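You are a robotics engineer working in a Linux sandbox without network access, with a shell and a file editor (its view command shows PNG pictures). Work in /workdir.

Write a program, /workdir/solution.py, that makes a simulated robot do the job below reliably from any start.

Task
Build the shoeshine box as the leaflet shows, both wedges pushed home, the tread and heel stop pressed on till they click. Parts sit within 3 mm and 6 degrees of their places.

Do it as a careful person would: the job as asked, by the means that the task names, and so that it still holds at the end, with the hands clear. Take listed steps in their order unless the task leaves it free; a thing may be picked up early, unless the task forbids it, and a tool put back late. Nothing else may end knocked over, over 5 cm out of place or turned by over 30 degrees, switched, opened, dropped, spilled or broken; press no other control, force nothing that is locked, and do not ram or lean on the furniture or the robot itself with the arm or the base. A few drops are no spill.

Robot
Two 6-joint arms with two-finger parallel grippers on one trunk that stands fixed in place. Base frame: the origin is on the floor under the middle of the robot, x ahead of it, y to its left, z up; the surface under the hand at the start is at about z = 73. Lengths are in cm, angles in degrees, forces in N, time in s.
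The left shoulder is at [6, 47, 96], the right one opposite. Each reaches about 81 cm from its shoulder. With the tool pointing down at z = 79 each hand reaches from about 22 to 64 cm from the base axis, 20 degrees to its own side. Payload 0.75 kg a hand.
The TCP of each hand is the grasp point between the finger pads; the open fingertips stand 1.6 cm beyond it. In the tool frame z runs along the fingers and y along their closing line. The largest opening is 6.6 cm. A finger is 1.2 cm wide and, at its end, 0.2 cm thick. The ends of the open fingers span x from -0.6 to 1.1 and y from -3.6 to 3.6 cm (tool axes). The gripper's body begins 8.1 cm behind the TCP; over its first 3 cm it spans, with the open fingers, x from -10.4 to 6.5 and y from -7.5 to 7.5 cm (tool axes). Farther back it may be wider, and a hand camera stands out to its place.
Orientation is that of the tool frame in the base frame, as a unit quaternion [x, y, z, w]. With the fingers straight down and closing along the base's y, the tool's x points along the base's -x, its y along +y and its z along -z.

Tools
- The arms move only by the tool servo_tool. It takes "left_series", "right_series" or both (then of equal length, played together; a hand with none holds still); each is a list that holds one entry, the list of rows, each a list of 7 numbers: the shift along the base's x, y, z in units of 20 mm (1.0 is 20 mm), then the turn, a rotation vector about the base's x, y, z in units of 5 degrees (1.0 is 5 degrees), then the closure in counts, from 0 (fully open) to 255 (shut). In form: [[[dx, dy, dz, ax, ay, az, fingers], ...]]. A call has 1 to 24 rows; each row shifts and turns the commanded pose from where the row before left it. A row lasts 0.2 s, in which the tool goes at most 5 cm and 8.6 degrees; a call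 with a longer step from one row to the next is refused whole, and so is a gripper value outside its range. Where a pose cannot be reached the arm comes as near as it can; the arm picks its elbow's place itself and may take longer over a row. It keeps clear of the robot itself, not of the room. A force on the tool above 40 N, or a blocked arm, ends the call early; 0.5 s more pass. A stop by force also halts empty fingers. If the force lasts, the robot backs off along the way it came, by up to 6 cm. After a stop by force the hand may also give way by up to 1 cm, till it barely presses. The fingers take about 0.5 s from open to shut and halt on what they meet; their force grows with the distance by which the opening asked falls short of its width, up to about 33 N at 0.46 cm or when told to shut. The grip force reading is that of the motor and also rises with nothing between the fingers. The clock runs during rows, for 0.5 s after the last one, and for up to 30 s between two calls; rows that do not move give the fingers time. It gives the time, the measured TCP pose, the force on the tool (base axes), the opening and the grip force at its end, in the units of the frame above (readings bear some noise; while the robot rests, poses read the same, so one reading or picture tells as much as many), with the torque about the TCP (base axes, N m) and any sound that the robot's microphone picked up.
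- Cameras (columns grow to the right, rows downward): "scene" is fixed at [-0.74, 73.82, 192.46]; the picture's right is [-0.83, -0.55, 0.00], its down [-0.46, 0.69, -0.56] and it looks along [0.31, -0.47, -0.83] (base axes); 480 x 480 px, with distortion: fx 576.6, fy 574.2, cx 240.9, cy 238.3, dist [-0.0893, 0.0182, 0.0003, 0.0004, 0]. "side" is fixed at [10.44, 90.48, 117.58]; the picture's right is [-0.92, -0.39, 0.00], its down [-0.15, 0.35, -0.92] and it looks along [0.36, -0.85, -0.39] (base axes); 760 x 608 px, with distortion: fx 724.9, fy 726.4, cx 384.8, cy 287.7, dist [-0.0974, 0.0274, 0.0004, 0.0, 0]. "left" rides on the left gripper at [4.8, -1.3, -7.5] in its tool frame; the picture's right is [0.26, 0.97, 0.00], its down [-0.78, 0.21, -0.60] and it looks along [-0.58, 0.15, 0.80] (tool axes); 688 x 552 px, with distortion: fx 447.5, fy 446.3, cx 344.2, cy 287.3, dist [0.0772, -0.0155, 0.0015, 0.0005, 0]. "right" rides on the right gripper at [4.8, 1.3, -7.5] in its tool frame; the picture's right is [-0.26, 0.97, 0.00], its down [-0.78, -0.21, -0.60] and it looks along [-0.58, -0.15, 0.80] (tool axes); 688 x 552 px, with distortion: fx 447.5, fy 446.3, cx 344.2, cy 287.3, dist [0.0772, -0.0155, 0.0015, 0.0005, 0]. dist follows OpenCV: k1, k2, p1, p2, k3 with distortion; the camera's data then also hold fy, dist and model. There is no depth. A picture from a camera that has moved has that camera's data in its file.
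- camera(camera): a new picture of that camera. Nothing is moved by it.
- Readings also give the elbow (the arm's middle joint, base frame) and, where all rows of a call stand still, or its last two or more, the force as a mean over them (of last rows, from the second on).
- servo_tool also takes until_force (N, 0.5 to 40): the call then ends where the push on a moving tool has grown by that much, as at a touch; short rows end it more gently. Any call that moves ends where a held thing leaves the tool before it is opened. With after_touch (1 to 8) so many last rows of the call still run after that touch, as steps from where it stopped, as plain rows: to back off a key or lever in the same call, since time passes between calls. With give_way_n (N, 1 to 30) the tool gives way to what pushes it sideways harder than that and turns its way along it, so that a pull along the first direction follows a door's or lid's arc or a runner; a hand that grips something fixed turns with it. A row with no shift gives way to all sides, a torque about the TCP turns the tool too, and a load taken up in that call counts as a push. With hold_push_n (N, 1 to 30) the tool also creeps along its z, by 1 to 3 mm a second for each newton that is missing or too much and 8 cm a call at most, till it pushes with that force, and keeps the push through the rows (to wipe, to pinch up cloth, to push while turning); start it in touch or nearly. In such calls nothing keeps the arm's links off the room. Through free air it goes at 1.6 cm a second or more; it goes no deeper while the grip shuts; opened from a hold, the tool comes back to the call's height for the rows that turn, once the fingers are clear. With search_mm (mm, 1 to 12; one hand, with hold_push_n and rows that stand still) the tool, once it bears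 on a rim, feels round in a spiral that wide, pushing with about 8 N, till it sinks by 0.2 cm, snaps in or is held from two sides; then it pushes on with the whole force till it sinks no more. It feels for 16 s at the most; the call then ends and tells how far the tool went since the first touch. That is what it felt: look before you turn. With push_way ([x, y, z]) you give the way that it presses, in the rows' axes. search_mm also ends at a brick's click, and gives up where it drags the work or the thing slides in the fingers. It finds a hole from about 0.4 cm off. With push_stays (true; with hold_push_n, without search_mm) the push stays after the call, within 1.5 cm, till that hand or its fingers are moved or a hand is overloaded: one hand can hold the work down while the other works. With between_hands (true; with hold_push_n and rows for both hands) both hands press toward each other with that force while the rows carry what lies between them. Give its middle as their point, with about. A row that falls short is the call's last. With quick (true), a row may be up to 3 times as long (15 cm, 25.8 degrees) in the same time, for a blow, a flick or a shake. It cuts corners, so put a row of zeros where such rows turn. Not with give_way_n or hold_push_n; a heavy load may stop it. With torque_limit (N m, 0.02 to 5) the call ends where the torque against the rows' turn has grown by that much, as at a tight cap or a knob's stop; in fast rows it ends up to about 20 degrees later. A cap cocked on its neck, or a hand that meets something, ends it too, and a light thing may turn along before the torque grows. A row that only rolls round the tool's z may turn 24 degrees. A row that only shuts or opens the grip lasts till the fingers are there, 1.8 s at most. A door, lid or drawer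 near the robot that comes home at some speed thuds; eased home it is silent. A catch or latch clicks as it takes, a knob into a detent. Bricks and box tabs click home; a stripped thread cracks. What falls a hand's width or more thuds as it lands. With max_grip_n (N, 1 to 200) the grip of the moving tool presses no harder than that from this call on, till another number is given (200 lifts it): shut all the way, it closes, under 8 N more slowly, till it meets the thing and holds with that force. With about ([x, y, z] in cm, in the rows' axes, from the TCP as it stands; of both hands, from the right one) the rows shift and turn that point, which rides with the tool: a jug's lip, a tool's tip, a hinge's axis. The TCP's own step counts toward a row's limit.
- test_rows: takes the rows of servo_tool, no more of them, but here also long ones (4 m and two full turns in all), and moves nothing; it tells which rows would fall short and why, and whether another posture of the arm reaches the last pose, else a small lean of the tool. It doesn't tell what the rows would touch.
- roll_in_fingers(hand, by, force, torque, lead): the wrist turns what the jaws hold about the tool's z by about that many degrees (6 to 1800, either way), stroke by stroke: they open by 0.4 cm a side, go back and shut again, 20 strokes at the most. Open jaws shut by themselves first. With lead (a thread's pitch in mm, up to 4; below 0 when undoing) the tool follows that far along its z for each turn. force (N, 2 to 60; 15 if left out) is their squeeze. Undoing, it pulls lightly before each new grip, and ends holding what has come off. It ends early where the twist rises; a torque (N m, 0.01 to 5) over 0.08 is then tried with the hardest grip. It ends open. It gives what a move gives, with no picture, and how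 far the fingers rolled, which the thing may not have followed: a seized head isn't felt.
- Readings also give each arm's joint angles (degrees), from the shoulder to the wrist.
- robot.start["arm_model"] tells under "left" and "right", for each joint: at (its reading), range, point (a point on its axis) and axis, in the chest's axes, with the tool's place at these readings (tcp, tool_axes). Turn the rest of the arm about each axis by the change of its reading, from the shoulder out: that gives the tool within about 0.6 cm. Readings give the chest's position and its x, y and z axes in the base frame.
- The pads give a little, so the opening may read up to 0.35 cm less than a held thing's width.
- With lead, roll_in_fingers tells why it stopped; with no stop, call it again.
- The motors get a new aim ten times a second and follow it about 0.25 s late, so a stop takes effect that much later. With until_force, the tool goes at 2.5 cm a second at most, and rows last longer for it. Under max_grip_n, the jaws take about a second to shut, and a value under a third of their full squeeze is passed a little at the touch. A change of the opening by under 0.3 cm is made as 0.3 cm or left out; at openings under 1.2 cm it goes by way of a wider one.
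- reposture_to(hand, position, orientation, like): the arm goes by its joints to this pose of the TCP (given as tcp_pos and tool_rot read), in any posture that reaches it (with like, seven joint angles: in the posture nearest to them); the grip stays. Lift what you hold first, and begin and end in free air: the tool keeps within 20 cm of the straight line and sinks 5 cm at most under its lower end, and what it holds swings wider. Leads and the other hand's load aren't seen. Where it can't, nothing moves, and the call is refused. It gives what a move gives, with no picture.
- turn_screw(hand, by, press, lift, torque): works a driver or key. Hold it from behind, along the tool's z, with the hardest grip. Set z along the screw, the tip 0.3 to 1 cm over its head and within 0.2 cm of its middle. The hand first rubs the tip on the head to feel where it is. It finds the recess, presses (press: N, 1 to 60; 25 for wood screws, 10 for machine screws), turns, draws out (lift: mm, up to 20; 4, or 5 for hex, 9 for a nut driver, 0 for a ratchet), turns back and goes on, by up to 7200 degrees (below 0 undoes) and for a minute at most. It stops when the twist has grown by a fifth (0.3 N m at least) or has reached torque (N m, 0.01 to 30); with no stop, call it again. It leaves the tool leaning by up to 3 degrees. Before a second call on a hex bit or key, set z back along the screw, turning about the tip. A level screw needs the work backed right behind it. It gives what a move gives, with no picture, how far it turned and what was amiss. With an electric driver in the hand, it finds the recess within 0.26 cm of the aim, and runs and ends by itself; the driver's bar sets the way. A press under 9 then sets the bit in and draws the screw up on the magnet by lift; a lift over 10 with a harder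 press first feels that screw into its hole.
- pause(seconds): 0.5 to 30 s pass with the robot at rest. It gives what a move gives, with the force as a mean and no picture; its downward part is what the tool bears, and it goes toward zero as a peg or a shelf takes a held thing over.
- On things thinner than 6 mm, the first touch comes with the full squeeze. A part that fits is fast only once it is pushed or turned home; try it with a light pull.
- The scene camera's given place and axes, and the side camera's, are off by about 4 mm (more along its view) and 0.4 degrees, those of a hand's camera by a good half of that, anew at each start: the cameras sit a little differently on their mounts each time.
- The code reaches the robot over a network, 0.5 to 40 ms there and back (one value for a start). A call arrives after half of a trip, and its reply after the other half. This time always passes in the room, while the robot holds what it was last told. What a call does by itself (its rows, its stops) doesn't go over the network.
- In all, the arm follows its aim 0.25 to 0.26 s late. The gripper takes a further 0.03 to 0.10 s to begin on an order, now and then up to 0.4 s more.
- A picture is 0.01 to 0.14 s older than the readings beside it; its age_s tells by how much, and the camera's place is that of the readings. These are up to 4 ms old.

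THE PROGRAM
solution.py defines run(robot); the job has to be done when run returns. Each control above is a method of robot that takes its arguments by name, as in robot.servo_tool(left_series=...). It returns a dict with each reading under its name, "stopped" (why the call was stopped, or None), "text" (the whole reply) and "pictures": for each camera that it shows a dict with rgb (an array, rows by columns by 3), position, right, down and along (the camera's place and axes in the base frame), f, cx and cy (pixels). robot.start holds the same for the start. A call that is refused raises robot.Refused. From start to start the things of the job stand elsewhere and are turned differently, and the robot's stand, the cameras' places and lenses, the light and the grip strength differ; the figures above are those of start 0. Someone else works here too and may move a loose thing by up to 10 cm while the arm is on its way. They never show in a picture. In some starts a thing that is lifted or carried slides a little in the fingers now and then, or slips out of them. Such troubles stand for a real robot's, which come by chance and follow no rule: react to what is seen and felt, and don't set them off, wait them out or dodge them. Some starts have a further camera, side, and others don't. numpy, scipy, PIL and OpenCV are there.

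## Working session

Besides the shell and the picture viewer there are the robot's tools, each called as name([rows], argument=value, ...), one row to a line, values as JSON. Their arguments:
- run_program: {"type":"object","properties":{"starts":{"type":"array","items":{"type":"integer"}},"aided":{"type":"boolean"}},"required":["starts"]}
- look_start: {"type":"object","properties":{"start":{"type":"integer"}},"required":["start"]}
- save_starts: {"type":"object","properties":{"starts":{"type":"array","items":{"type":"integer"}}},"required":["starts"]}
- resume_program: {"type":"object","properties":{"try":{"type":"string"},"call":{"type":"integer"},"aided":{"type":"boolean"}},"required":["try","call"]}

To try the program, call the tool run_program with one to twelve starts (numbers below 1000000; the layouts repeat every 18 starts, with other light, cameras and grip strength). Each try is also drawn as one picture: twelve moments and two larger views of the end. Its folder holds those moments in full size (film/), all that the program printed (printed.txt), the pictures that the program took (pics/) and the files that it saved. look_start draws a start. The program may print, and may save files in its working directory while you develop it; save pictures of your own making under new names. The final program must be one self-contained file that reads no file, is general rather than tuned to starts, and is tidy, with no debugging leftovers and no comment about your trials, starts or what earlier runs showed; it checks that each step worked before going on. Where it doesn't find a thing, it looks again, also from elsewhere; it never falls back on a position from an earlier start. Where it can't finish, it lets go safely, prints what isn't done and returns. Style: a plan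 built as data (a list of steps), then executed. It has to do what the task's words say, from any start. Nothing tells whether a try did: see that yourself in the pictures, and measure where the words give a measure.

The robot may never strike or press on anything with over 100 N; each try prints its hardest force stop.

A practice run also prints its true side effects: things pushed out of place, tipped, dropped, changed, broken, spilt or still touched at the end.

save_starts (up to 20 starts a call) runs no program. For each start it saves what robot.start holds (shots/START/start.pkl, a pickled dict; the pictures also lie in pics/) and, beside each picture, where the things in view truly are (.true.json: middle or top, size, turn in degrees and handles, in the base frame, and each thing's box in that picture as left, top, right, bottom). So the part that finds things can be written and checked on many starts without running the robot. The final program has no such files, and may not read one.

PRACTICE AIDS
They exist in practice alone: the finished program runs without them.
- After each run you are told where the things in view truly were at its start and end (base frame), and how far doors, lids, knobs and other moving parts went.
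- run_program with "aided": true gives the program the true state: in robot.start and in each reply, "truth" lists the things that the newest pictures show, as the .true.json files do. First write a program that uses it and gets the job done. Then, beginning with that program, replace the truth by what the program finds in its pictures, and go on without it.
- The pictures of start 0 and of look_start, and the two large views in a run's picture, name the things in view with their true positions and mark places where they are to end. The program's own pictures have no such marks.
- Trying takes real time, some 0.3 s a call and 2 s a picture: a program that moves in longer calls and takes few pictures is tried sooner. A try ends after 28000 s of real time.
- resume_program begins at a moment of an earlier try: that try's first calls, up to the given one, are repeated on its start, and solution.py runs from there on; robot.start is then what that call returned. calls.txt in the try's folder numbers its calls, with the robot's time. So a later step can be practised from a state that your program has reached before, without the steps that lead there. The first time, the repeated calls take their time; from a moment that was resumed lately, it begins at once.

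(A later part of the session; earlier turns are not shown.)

```bash
cd /workdir; cat > /tmp/e.py <<'E'
exec(open('/tmp/ed.py').read())
sub('55','AWKWARD, EASY_ENOUGH, DETOUR, HOPELESS = 8, 16, 25, 45','AWKWARD, EASY_ENOUGH, HARD, HOPELESS, EXTRA_MOVE = 8, 16, 32, 90, 10')
block('55','def best_stop','def put_away','''def detour_costs(shop, kind, places, settled, costs, leg):
    """For each place, what it costs to bring a part from there to the pose of a leg, by way of up to two more places."""
    def table(arm, poses):
        return np.array([transfer_costs(shop, arm, kind, pose, [3 * Z], leg[2] + [Thing(kind, pose)])[0] for pose in poses])

    own = np.array([grasp.cost for grasp in GRASPS[kind]])
    taking = np.array([table(arm, settled) + own for arm in shop.arms])
    giving, tilted = taking - own, (places != settled).any((1, 2))
    if tilted.any():
        giving[:, tilted] = [table(arm, places[tilted]) for arm in shop.arms]
    onward = last = np.array([transfer_costs(shop, arm, kind, *leg)[0] for arm in shop.arms])
    for _ in range(2):
        rests = (taking + onward[:, None]).min((0, 2))
        onward = np.minimum(last, (giving + (EXTRA_MOVE + costs + rests)[:, None]).min(1))
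    return (taking + onward[:, None]).min((0, 2))


def best_stop(shop, part, pose, shifts, then, waiting):
    """The best place to put a part down, such that it can be brought from there to a pose with things then around.

    It is kept away from the waiting parts. Returns the whole cost, the transfer there, and the poses in which
    the part is let go and settles.
    """
    kind, (places, settled, costs) = part.kind, free_places(shop, part)
    if waiting and len(places):
        costs = costs + 2 * np.maximum(6 - table_plan(waiting)(carry(settled, kind.hull)).min(1), 0)
    firsts = costs + rough_costs(shop, kind, places, (part.pose, [LIFT * Z], shop.scene.things))

    def search(seconds, exact):
        best, rough = (np.inf, None, None, None), firsts + seconds
        for tries in range(min(len(places), 100)):
            k = rough.argmin()
            if not rough[k] < best[0] - 1 or (tries > 24 and best[1]):
                break
            first = best_transfer(shop, part, places[k], [3 * Z])
            if first.arm:
                whole = costs[k] + first.cost + exact(Thing(kind, settled[k]), seconds[k])
                best = min(best, (whole, first, places[k], settled[k]), key=cheapness)
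            unlike = np.abs(places - places[k])[:, :3].max((1, 2))
            rough += 3 * (unlike < 1.2) + (unlike < 5) * (not first.arm)
            rough[k] = np.inf
        return best

    leg = (pose, shifts, then)
    straight = search(rough_costs(shop, kind, settled, leg), lambda there, _: best_transfer(shop, there, *leg).cost)
    if straight[0] < HARD or np.isinf(firsts).all():
        return straight
    rarity = np.unique(places[:, 2, :3].round(2), axis=0, return_inverse=True, return_counts=True)
    some = np.argsort(np.random.default_rng(0).random(len(places)) * rarity[2][rarity[1].ravel()] * (1 + costs))[:130]
    detours = np.full(len(places), HOPELESS - 30.0)
    detours[some] = np.minimum(detour_costs(shop, kind, places[some], settled[some], costs[some], leg), detours[some])
    roundabout = search(detours, lambda there, cost: cost + min(taking_cost(shop, there, then), 30))
    return min(straight, roundabout, key=cheapness)


''')
E
python /tmp/e.py; (python /tmp/rec.py "[('026_start72',761,DIVIDER),('026_start65',787,DIVIDER),('026_start64',348,SIDE)]" > /tmp/r1.txt 2>&1 &  python /tmp/rec.py "[('026_start71',202,WEDGE),('026_start69',1322,HEEL),('026_start69',1962,HEEL)]" > /tmp/r2.txt 2>&1; wait); cat /tmp/r1.txt /tmp/r2.txt
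```

```text
026_start72 t32 (inf|53), L:divi 11, [43.6 19.3 73.4][0. 1. 0.], (inf|19), L:divi 15, [23.5 32.  73. ][0. 0. 1.], L:divi 1
026_start65 t3 (inf|20), L:divi 19, [27.7 22.4 73. ][0. 0. 1.], L:divi 1
026_start64 t15 (inf|inf), RAKE side top, (inf|inf), RAKE side top, (inf|inf), RAKE side top, (inf|inf), RAKE side top, (inf|inf), RAKE side top, (inf|inf), RAKE side top, (inf|inf), RAKE side top, FAIL no grasp takes the side board where it has to go
026_start71 t41 site [41.  3.] 91, 6, (inf|45), R:wedg 8, (inf|14), L:wedg 7, (inf|7), R:heel 0, site [41.  2.] 91, 4, drag l 0/13, ||
026_start69 t17 (inf|28), R:heel 4, [ 30.5 -22.4  74.3][ 0.  0. -1.], (inf|12), R:heel 5, [ 30.  -25.8  74.1][ 0.    0.93 -0.37], R:heel 5
026_start69 t18 (inf|26), R:heel 2, [ 30.5 -22.4  74.3][ 0.  0. -1.], (inf|12), R:heel 5, [ 30.  -25.8  74.1][ 0.    0.93 -0.37], R:heel 5
```

```bash
cd /workdir; cat > /tmp/t.py <<'E'
exec(open('dev/lab.py').read())
def note(*w): pass
for run in sys.argv[1:]:
    L=logof(run); cal={h:Linkage(h) for h in SIDES}; V=list(views(run,cal,0,56).values())
    shop=object.__new__(Workshop); shop.scene=Scene(); shop.rig=types.SimpleNamespace(calibration=cal); t0=time.process_time()
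    shop.understand(V); T=true_things(L[0][2]['truth']); old=ck(run,56).scene.surroundings
    print(run,'t%.0f'%(time.process_time()-t0),'edge',shop.scene.surroundings.edge,old.edge,'top diff',int((shop.scene.surroundings.top!=old.top).sum()),len(shop.scene.things),[(t.kind.name,round(d,1)) for t in shop.scene.things if (d:=min([np.linalg.norm(t.middle-u.middle) for u in T if u.kind is t.kind],default=99))>1.0],flush=True)
    _LOGS.clear()
E
(python /tmp/t.py 026_start66 026_start67 > /tmp/r1.txt 2>&1 & python /tmp/t.py 026_start71 025_start50 > /tmp/r2.txt 2>&1; wait); cat /tmp/r1.txt /tmp/r2.txt; bash /tmp/dryall.sh "[0,4,12,14,21]" "[5,7,13,17,25]"
```

```text
026_start66 t104 edge 19.4 58.699999999999996 top diff 42925 16 [('fittings board', 99)]
026_start67 t86 edge 29.6 29.6 top diff 7 16 [('fittings board', 99)]
026_start71 t68 edge 19.4 19.4 top diff 15 17 [('fittings board', 99)]
025_start50 t69 edge 17.9 17.9 top diff 11 17 [('fittings board', 99)]
Still running in the background as job /tmp/bash_jobs.1000/de9beebe0e4b (pid 11790).
```

```bash
cd /workdir; tail -12 /tmp/bash_jobs.1000/de9beebe0e4b/stdout | cut -c1-520; bash dev/cut.sh 026_start67 0 56 | head -14
```

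```text
026_start71 t68 edge 19.4 19.4 top diff 15 17 [('fittings board', 99)]
025_start50 t69 edge 17.9 17.9 top diff 11 17 [('fittings board', 99)]
0 t118 site [41.  2.] 91, 9, RAKE brid, (inf|65), R:wedg 4, (inf|3), R:pill 1, (inf|4), R:pill 0, (inf|17), R:trea 12, drag l 0/13, ||, L:end  4, L:end  0, L:side 1, L:side 1, L:divi 2, L:divi 1, L:brid 4, (inf|7), R:wedg 4, L:wedg 4, R:wedg 4, R:pill 1, R:pill 1, (inf|inf), RAKE foot, R:foot 3, R:trea 5, (inf|13), R:heel 5, R:heel 5
4 t62 site [41.  3.] 91, 7, RAKE brid, site [41.  5.] 91, 8, (inf|7), L:wedg 3, (inf|7), R:trea 1, drag l 0/13, ||, L:end  2, L:end  0, L:side 1, L:side 2, L:divi 1, L:divi 1, L:brid 2, L:wedg 3, R:wedg 3, R:pill 2, R:pill 0, (inf|inf), RAKE foot, R:foot 3, R:trea 6, (inf|8), R:heel 1, R:heel 5
12 t182 site [41. -3.] 91, 15, (inf|7), R:brid 4, drag r 0/13, ||, L:end  6, L:end  1, L:side 3, L:side 0, L:divi 7, L:divi 1, R:brid 2, (inf|7), R:wedg 4, L:wedg 4, R:wedg 4, R:pill 1, R:pill 0, (inf|8), R:foot 6, R:foot 2, (inf|inf), (inf|8), R:heel 1, (inf|inf), RAKE trea, R:trea 12, R:heel 5
14 t128 site [41.  5.] 86, 15, RAKE brid top, site [43.  0.] 96, 21, (inf|12), L:wedg 8, (inf|5), R:trea 0, drag l 10/7, site [41.  4.] 91, 7, drag l 0/13, ||, L:end  3, L:end  0, L:side 2, (inf|19), L:side 19, L:side 0, L:divi 1, L:divi 1, L:brid 2, L:wedg 4, R:wedg 5, R:pill 2, R:pill 0, (inf|inf), RAKE foot top, R:foot 3, R:trea 5, R:heel 5
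5 t47 site [44.  2.] 91, 8, (inf|inf), RAKE trea, (inf|19), R:trea 14, drag l 0/13, ||, L:end  5, L:end  0, L:side 2, L:side 0, L:divi 2, L:divi 1, (inf|inf), RAKE brid top, L:brid 4, (inf|7), R:wedg 3, L:wedg 3, R:wedg 3, R:pill 2, R:pill 1, R:foot 3, R:trea 6, (inf|14), R:heel 7, R:heel 5
7 t46 site [41.  2.] 91, 7, (inf|8), R:trea 3, (inf|5), R:heel 0, drag r 0/13, ||, L:end  4, L:end  0, L:side 1, L:side 1, L:divi 2, L:divi 1, L:brid 12, (inf|7), R:wedg 3, L:wedg 4, R:wedg 3, R:pill 1, R:pill 0, (inf|inf), RAKE foot, R:foot 5, R:trea 5, R:heel 5
13 t55 site [46.4  3. ] 91, 21, (inf|4), R:pill 1, (inf|12), R:trea 5, (inf|13), L:brid 4, drag l 1/13, ||, (inf|8), L:end  0, L:end  4, L:end  0, L:side 3, L:side 0, L:divi 3, L:divi 1, L:brid 8, (inf|8), R:wedg 4, L:wedg 4, R:wedg 3, R:pill 3, R:pill 1, R:foot 4, R:trea 7, (inf|13), R:heel 6, R:heel 5
17 t57 site [41.  7.] 91, 7, RAKE brid, (inf|24), R:wedg 15, site [41.  2.] 91, 6, (inf|7), R:wedg 3, drag l 0/13, ||, L:end  5, L:end  0, L:side 1, L:side 2, L:divi 2, L:divi 1, L:brid 4, L:wedg 4, R:wedg 4, R:pill 1, R:pill 1, (inf|8), R:trea 4, R:foot 3, R:trea 5, R:heel 7
25 t55 site [41. -1.] 96, 8, (inf|7), L:wedg 4, drag r 0/13, ||, (21|9), L:end  0, R:end  2, L:end  0, L:side 2, L:side 1, L:divi 5, L:divi 1, R:brid 7, L:wedg 3, R:wedg 4, R:pill 1, R:pill 2, (inf|5), R:trea 1, (inf|inf), RAKE foot, R:foot 6, R:trea 4, (inf|13), R:heel 8, R:heel 5
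 0 ==== checkpoint find the kit clock 0.0 cpu 1
 56 found side board [0.83] [36.11 41.73 77.2 ] [0. 0. 1.]
 56 found floor [0.88] [60.99 12.38 73.75] [-0. 0. 1.]
 56 found bridge [0.85] [42.78 4.74 73.69] [-0. 0. 1.]
 56 found fittings board [0.92] [56.19 -26.24 74.31] [-0. 0. 1.]
 56 found footrest [0.88] [39.48 -28.76 73.6 ] [-0. -0. 1.]
 56 found tread [0.88] [40.65 6.08 74.62] [-0.25 -0.31 0.92]
 56 found pillar [0.71] [51.69 -7.19 75.79] [-0. 0. 1.]
 56 found pillar [0.67] [55.3 -39.65 75.83] [0. 0. 1.]
 56 found wedge [0.92] [35.12 -15.21 73.8 ] [0. 0. 1.]
 56 found wedge [0.85] [48.96 -41.19 73.82] [-0. -0. 1.]
 56 found heel stop [0.89] [41.02 -21.22 74.09] [-0. -0. -1.]
 56 ==== checkpoint lay the floor ready clock 109.9 cpu 67
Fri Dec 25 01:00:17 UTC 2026
```

```bash
cd /workdir; cat > /tmp/t.py <<'E'
exec(open('dev/lab.py').read())
def note(*w): print(*w)
for run in sys.argv[1:]:
    L=logof(run); shop=ck(run,56); cal=shop.rig.calibration; V=list(views(run,cal,0,56).values())
    shop.table=Table(V); shop.scene.things=shop.scene.but(*shop.loose(*SMALL_KINDS)); shop.table.find_rim(V,shop.scene.things); print(shop.table.front)
    shop.find_missing(V)
    print([(t['name'],t['centre'],t['tilt']) for t in L[0][2]['truth'] if any(k in t['name'] for k in ('tread','heel'))])
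    if '66' in run:
        P=np.array([38.4,-37.3,74.7]); vs=[v for v in V if v.project(P[None])[1][0]]
        sheet([crop(v,v.rgb[...,::-1].copy(),P,90) for v in vs],6,1)
E
(python /tmp/t.py 026_start66 > /tmp/r1.txt 2>&1 & python /tmp/t.py 026_start67 > /tmp/r2.txt 2>&1; wait); cat /tmp/r1.txt /tmp/r2.txt
```

```text
18
   found tread [0.81] [ 38.16 -37.83  74.54] [0.24 0.57 0.79]
   found pillar [0.63] [ 32.97 -27.19  75.84] [-0.  0.  1.]
   found pillar [0.21 0.15] [48.67 43.85 75.8 ] [0. 0. 1.]
   found wedge [0.89] [ 39.29 -24.32  73.83] [ 0. -0.  1.]
   found wedge [0.8] [ 50.37 -56.78  73.76] [-0.  0.  1.]
   found heel stop [0.59 0.14] [ 42.08 -24.68  74.18] [ 0.  0. -1.]
[('brass heel stop', [42.5, -24.5, 73.7], 90), ('rubber tread', [38.4, -37.3, 74.7], 36)]
52
   found tread [0.88] [40.65  6.08 74.62] [-0.25 -0.31  0.92]
   found pillar [0.7] [51.69 -7.19 75.8 ] [-0.  0.  1.]
   found pillar [0.18 0.11] [64.81 58.45 74.54] [-0.12  0.99  0.06]
   found wedge [0.92] [ 35.12 -15.21  73.8 ] [0. 0. 1.]
   found wedge [0.86] [ 48.96 -41.19  73.83] [-0. -0.  1.]
   found heel stop [0.89] [ 41.02 -21.22  74.1 ] [ 0.  0. -1.]
[('brass heel stop', [41.3, -21.0, 74.1], 180), ('rubber tread', [40.6, 6.3, 74.7], 21)]
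```

View /tmp/a.png

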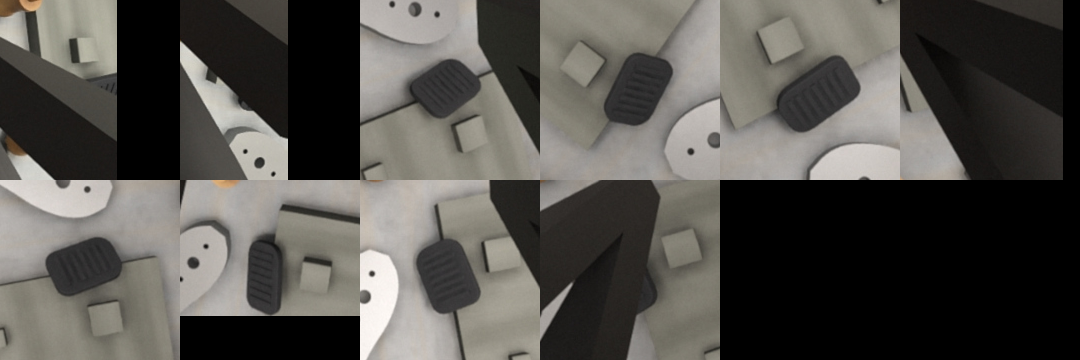

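```bash
cd /workdir; cat > /tmp/t.py <<'E'
exec(open('dev/lab.py').read())
def note(*w): print(*w)
ims=[]
for run in ('026_start66','026_start67'):
    L=logof(run); shop=ck(run,56); cal=shop.rig.calibration; V=list(views(run,cal,0,56).values())
    pil=[t.middle for t in shop.loose(PILLAR)]
    shop.table=Table(V); shop.scene.things=shop.scene.but(*shop.loose(*SMALL_KINDS)); shop.table.find_rim(V,shop.scene.things)
    A=Atlas(V,'tan',shop.table,shop.scene.things)
    ims.append(cv2.cvtColor((A.level(9)*255).astype(np.uint8)[::-1],cv2.COLOR_GRAY2BGR))
    print(pil,[A.at(p[None]) for p in pil],shop.table.white)
    for body in lying_ways(PILLAR):
        print([(carry(m,body[0].middle).round(1),round(float(s),2)) for m,s in hunt_by_colour(A,body,True,[0,1.4],None)])
    for P in pil:
        vs=[v for v in V if v.project(P[None])[1][0]][2:8]
        for v in vs[:0]: pass
    P=pil[0] if '66' in run else pil[1]
    vs=[v for v in V if v.shows(P[None])[0]][:8]
    ims.append(np.vstack([np.hstack([crop(v,v.rgb[...,::-1].copy(),P,55),crop(v,cv2.cvtColor((coloured(v,'tan',shop.table.white[v.side])*255).astype(np.uint8),cv2.COLOR_GRAY2BGR),P,55)]) for v in vs[:4]]))
sheet(ims,4,1.3)
E
python /tmp/t.py
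```

```text
[array([ 47.79, -26.49,  75.82]), array([ 32.96, -27.19,  75.83])] [array([0.71], dtype=float32), array([0.89], dtype=float32)] {'left': array([1.02, 1.  , 0.94]), 'right': array([1.04, 1.  , 0.94])}
[(array([ 32.9, -27.2,  75.8]), 0.84), (array([48.6, 43.8, 75.6]), 0.77), (array([ 19.3, -53.2,  77.2]), 0.72), (array([19.2, 14.2, 76. ]), 0.71), (array([ 18.8, -12. ,  75.6]), 0.69), (array([19.1, 53.5, 75.5]), 0.69)]
[(array([48.9, 45. , 74.9]), 0.81), (array([ 33. , -27.2,  76.3]), 0.77), (array([19.2, 52.4, 75.3]), 0.75), (array([ 18.2, -53.2,  74. ]), 0.74), (array([18.7, 42.1, 73.9]), 0.73), (array([ 18.2, -48.5,  74.5]), 0.73)]
[array([51.69, -7.19, 75.79]), array([ 55.3 , -39.65,  75.83])] [array([0.82], dtype=float32), array([0.72], dtype=float32)] {'left': array([1.05, 1.  , 0.92]), 'right': array([1.02, 1.  , 0.94])}
[(array([64.6, 58. , 75.8]), 0.77), (array([51.5, -6.7, 75.7]), 0.74), (array([ 28.2, -40.3,  75.6]), 0.68), (array([28.2, 44.3, 75.6]), 0.68), (array([28.2, 32.8, 77.4]), 0.66), (array([28.5, 51.1, 75.6]), 0.66)]
[(array([28.4, 43.7, 74.1]), 0.76), (array([28.3, 50.2, 74. ]), 0.76), (array([28.4, 46.3, 74.5]), 0.75), (array([28.3, 58.6, 74.6]), 0.73), (array([28.6, 55.3, 74.3]), 0.73), (array([ 28.2, -39.6,  74.5]), 0.72)]
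```

View /tmp/a.png

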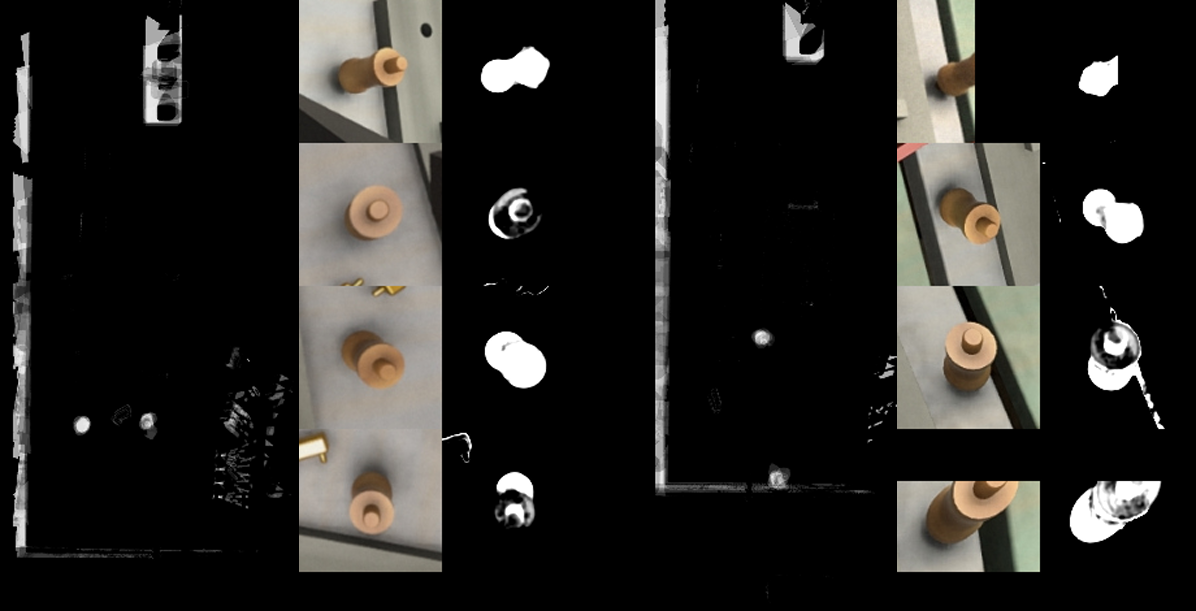

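```bash
cd /workdir; cat > /tmp/e.py <<'E'
exec(open('/tmp/ed.py').read())
sub('25','''            warped[:, :max(self.table.front - 8, 0), 1] = 0
''','')
block('25','        self.views, self.table, self.layers','            for thing in known:','''        self.views, self.layers, self.levels = views, [], {}
        for view in views:
            rows, columns = view.rgb.shape[:2]
            ahead, _, up = ((a * np.arange(columns) + b * np.arange(rows)[:, None] + c).astype(np.float32)
                            for a, b, c in view.pose[:3, :3] @ np.linalg.inv(view.matrix))
            on_table = (table.edge - view.eye[0]) * up + (view.eye[2] - TABLE) * ahead > 0
            weight = view.open_pixels * np.clip(-up - 0.2, 0, 0.5)
''')
sub('25','''            self.layers.append(cv2.undistort(layer, view.matrix, view.dist))
''','''            self.layers.append(cv2.undistort(layer, view.matrix, view.dist))
            self.layers[-1][..., 1] *= on_table
''')
sub('25','        self.front = self.right = 0\n','        self.edge, self.end = MAP_CORNER[:2]\n')
block('25','        """Finds the first cells of the table','def coloured(','''        """Finds where the table ends, coming from things that stand on it."""
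        bare = Atlas(views, "bare", self).level(0)
        nearest = max(min(cells_of(thing.skin)[:, 0].min() for thing in things), 1)
        right, left = cells_of(np.array([(0, -25), (0, 30)]))[:, 1]
        edge = np.flatnonzero(np.r_[0, np.percentile(bare[right:left, :nearest], 65, axis=0)] < 0.5)[-1]
        end = np.flatnonzero(np.r_[0, np.percentile(bare[:right, edge + 8:edge + 80], 65, axis=1)] < 0.5)[-1]
        self.edge, self.end = MAP_CORNER[:2] + CELL * np.array([edge, end])


''')
sub('25','MAP_CORNER[0] + table.front * CELL','table.edge')
sub('25','        self.top[:table.right + 1] = self.top[:, :table.front] = 0\n','        edge, end = cells_of(np.array([table.edge, table.end]))\n        self.top[:end + 1] = self.top[:, :edge] = 0\n')
sub('/workdir/dev/hooks.py',"t.front=int((min(shop.scene.surroundings.edge,30)-14)/CELL) if shop.scene.surroundings else 0; t.right=0","t.edge=min(shop.scene.surroundings.edge,30) if shop.scene.surroundings else 14; t.end=-70")
E
python /tmp/e.py; python /tmp/t.py; cat /tmp/det2.py
```

```text
[array([ 47.79, -26.49,  75.82]), array([ 32.96, -27.19,  75.83])] [array([0.71], dtype=float32), array([0.89], dtype=float32)] {'left': array([1.02, 1.  , 0.94]), 'right': array([1.04, 1.  , 0.94])}
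[(array([ 33.2, -27.1,  75.7]), 0.82), (array([48.8, 43.8, 75.7]), 0.78), (array([ 48.1, -26.1,  76. ]), 0.67), (array([48.4, 59.1, 76. ]), 0.63), (array([48.1, 64.5, 77. ]), 0.59), (array([48.3, 57.1, 75.5]), 0.57)]
[(array([48.9, 45. , 74.8]), 0.82), (array([ 32.8, -27.4,  76.3]), 0.77), (array([48.3, 57.9, 76.2]), 0.7), (array([48.8, 48. , 74.5]), 0.65), (array([49.1, 59.4, 74.3]), 0.63), (array([ 47.9, -26.1,  75.7]), 0.59)]
[array([51.69, -7.19, 75.79]), array([ 55.3 , -39.65,  75.83])] [array([0.82], dtype=float32), array([0.72], dtype=float32)] {'left': array([1.05, 1.  , 0.92]), 'right': array([1.02, 1.  , 0.94])}
[(array([64. , 57.6, 76.4]), 0.78), (array([51.4, -7. , 75.5]), 0.76), (array([58.8, 58.8, 75.4]), 0.65), (array([57.3, 66.6, 77.1]), 0.61), (array([ 54.7, -39.5,  75.7]), 0.59), (array([58.3, 67.1, 75.4]), 0.58)]
[(array([59.1, 59.6, 74.9]), 0.71), (array([64.5, 58.3, 75.1]), 0.7), (array([51.7, -7. , 74.6]), 0.7), (array([59. , 61.7, 74.5]), 0.63), (array([58.4, 67.4, 75.5]), 0.61), (array([ 55.2, -39.6,  74.7]), 0.58)]
exec(open('/workdir/dev/lab.py').read())
note=lambda *a:None
def err(t,T):
    best=(99,99)
    for o in T:
        if o.kind is t.kind:
            e=(np.linalg.norm(t.middle-o.middle),min(apart(t.pose@tw,o.pose)[1] for tw in t.kind.twins))
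            if e[0]+abs(e[1])/10<best[0]+abs(best[1])/10: best=e
    return best
for s in eval(sys.argv[1]):
    cal={h:Linkage(h) for h in SIDES}; V,truth=load(srun(s),cal); T=true_things(truth); t0=time.process_time()
    shop=object.__new__(Workshop); shop.scene=Scene(); shop.rig=types.SimpleNamespace(calibration=cal)
    shop.understand(V); known=shop.scene.things
    E=[(t.kind.name,*np.round(err(t,T),2).tolist()) for t in known]
    print(s,len(known),'t %.0f'%(time.process_time()-t0),[e for e in E if e[1]>.9 or abs(e[2])>8],[k.name for k in KINDS.values() if k.colour and sum(t.kind is k for t in known)<k.count],flush=True)
    pickle.dump([(t.kind.name,t.pose) for t in known],open(f'/tmp/det{s}.pkl','wb'))
    S=shop.scene.surroundings; pickle.dump((S.edge,S.top,S.field),open(f'/tmp/sur{s}.pkl','wb'))
```

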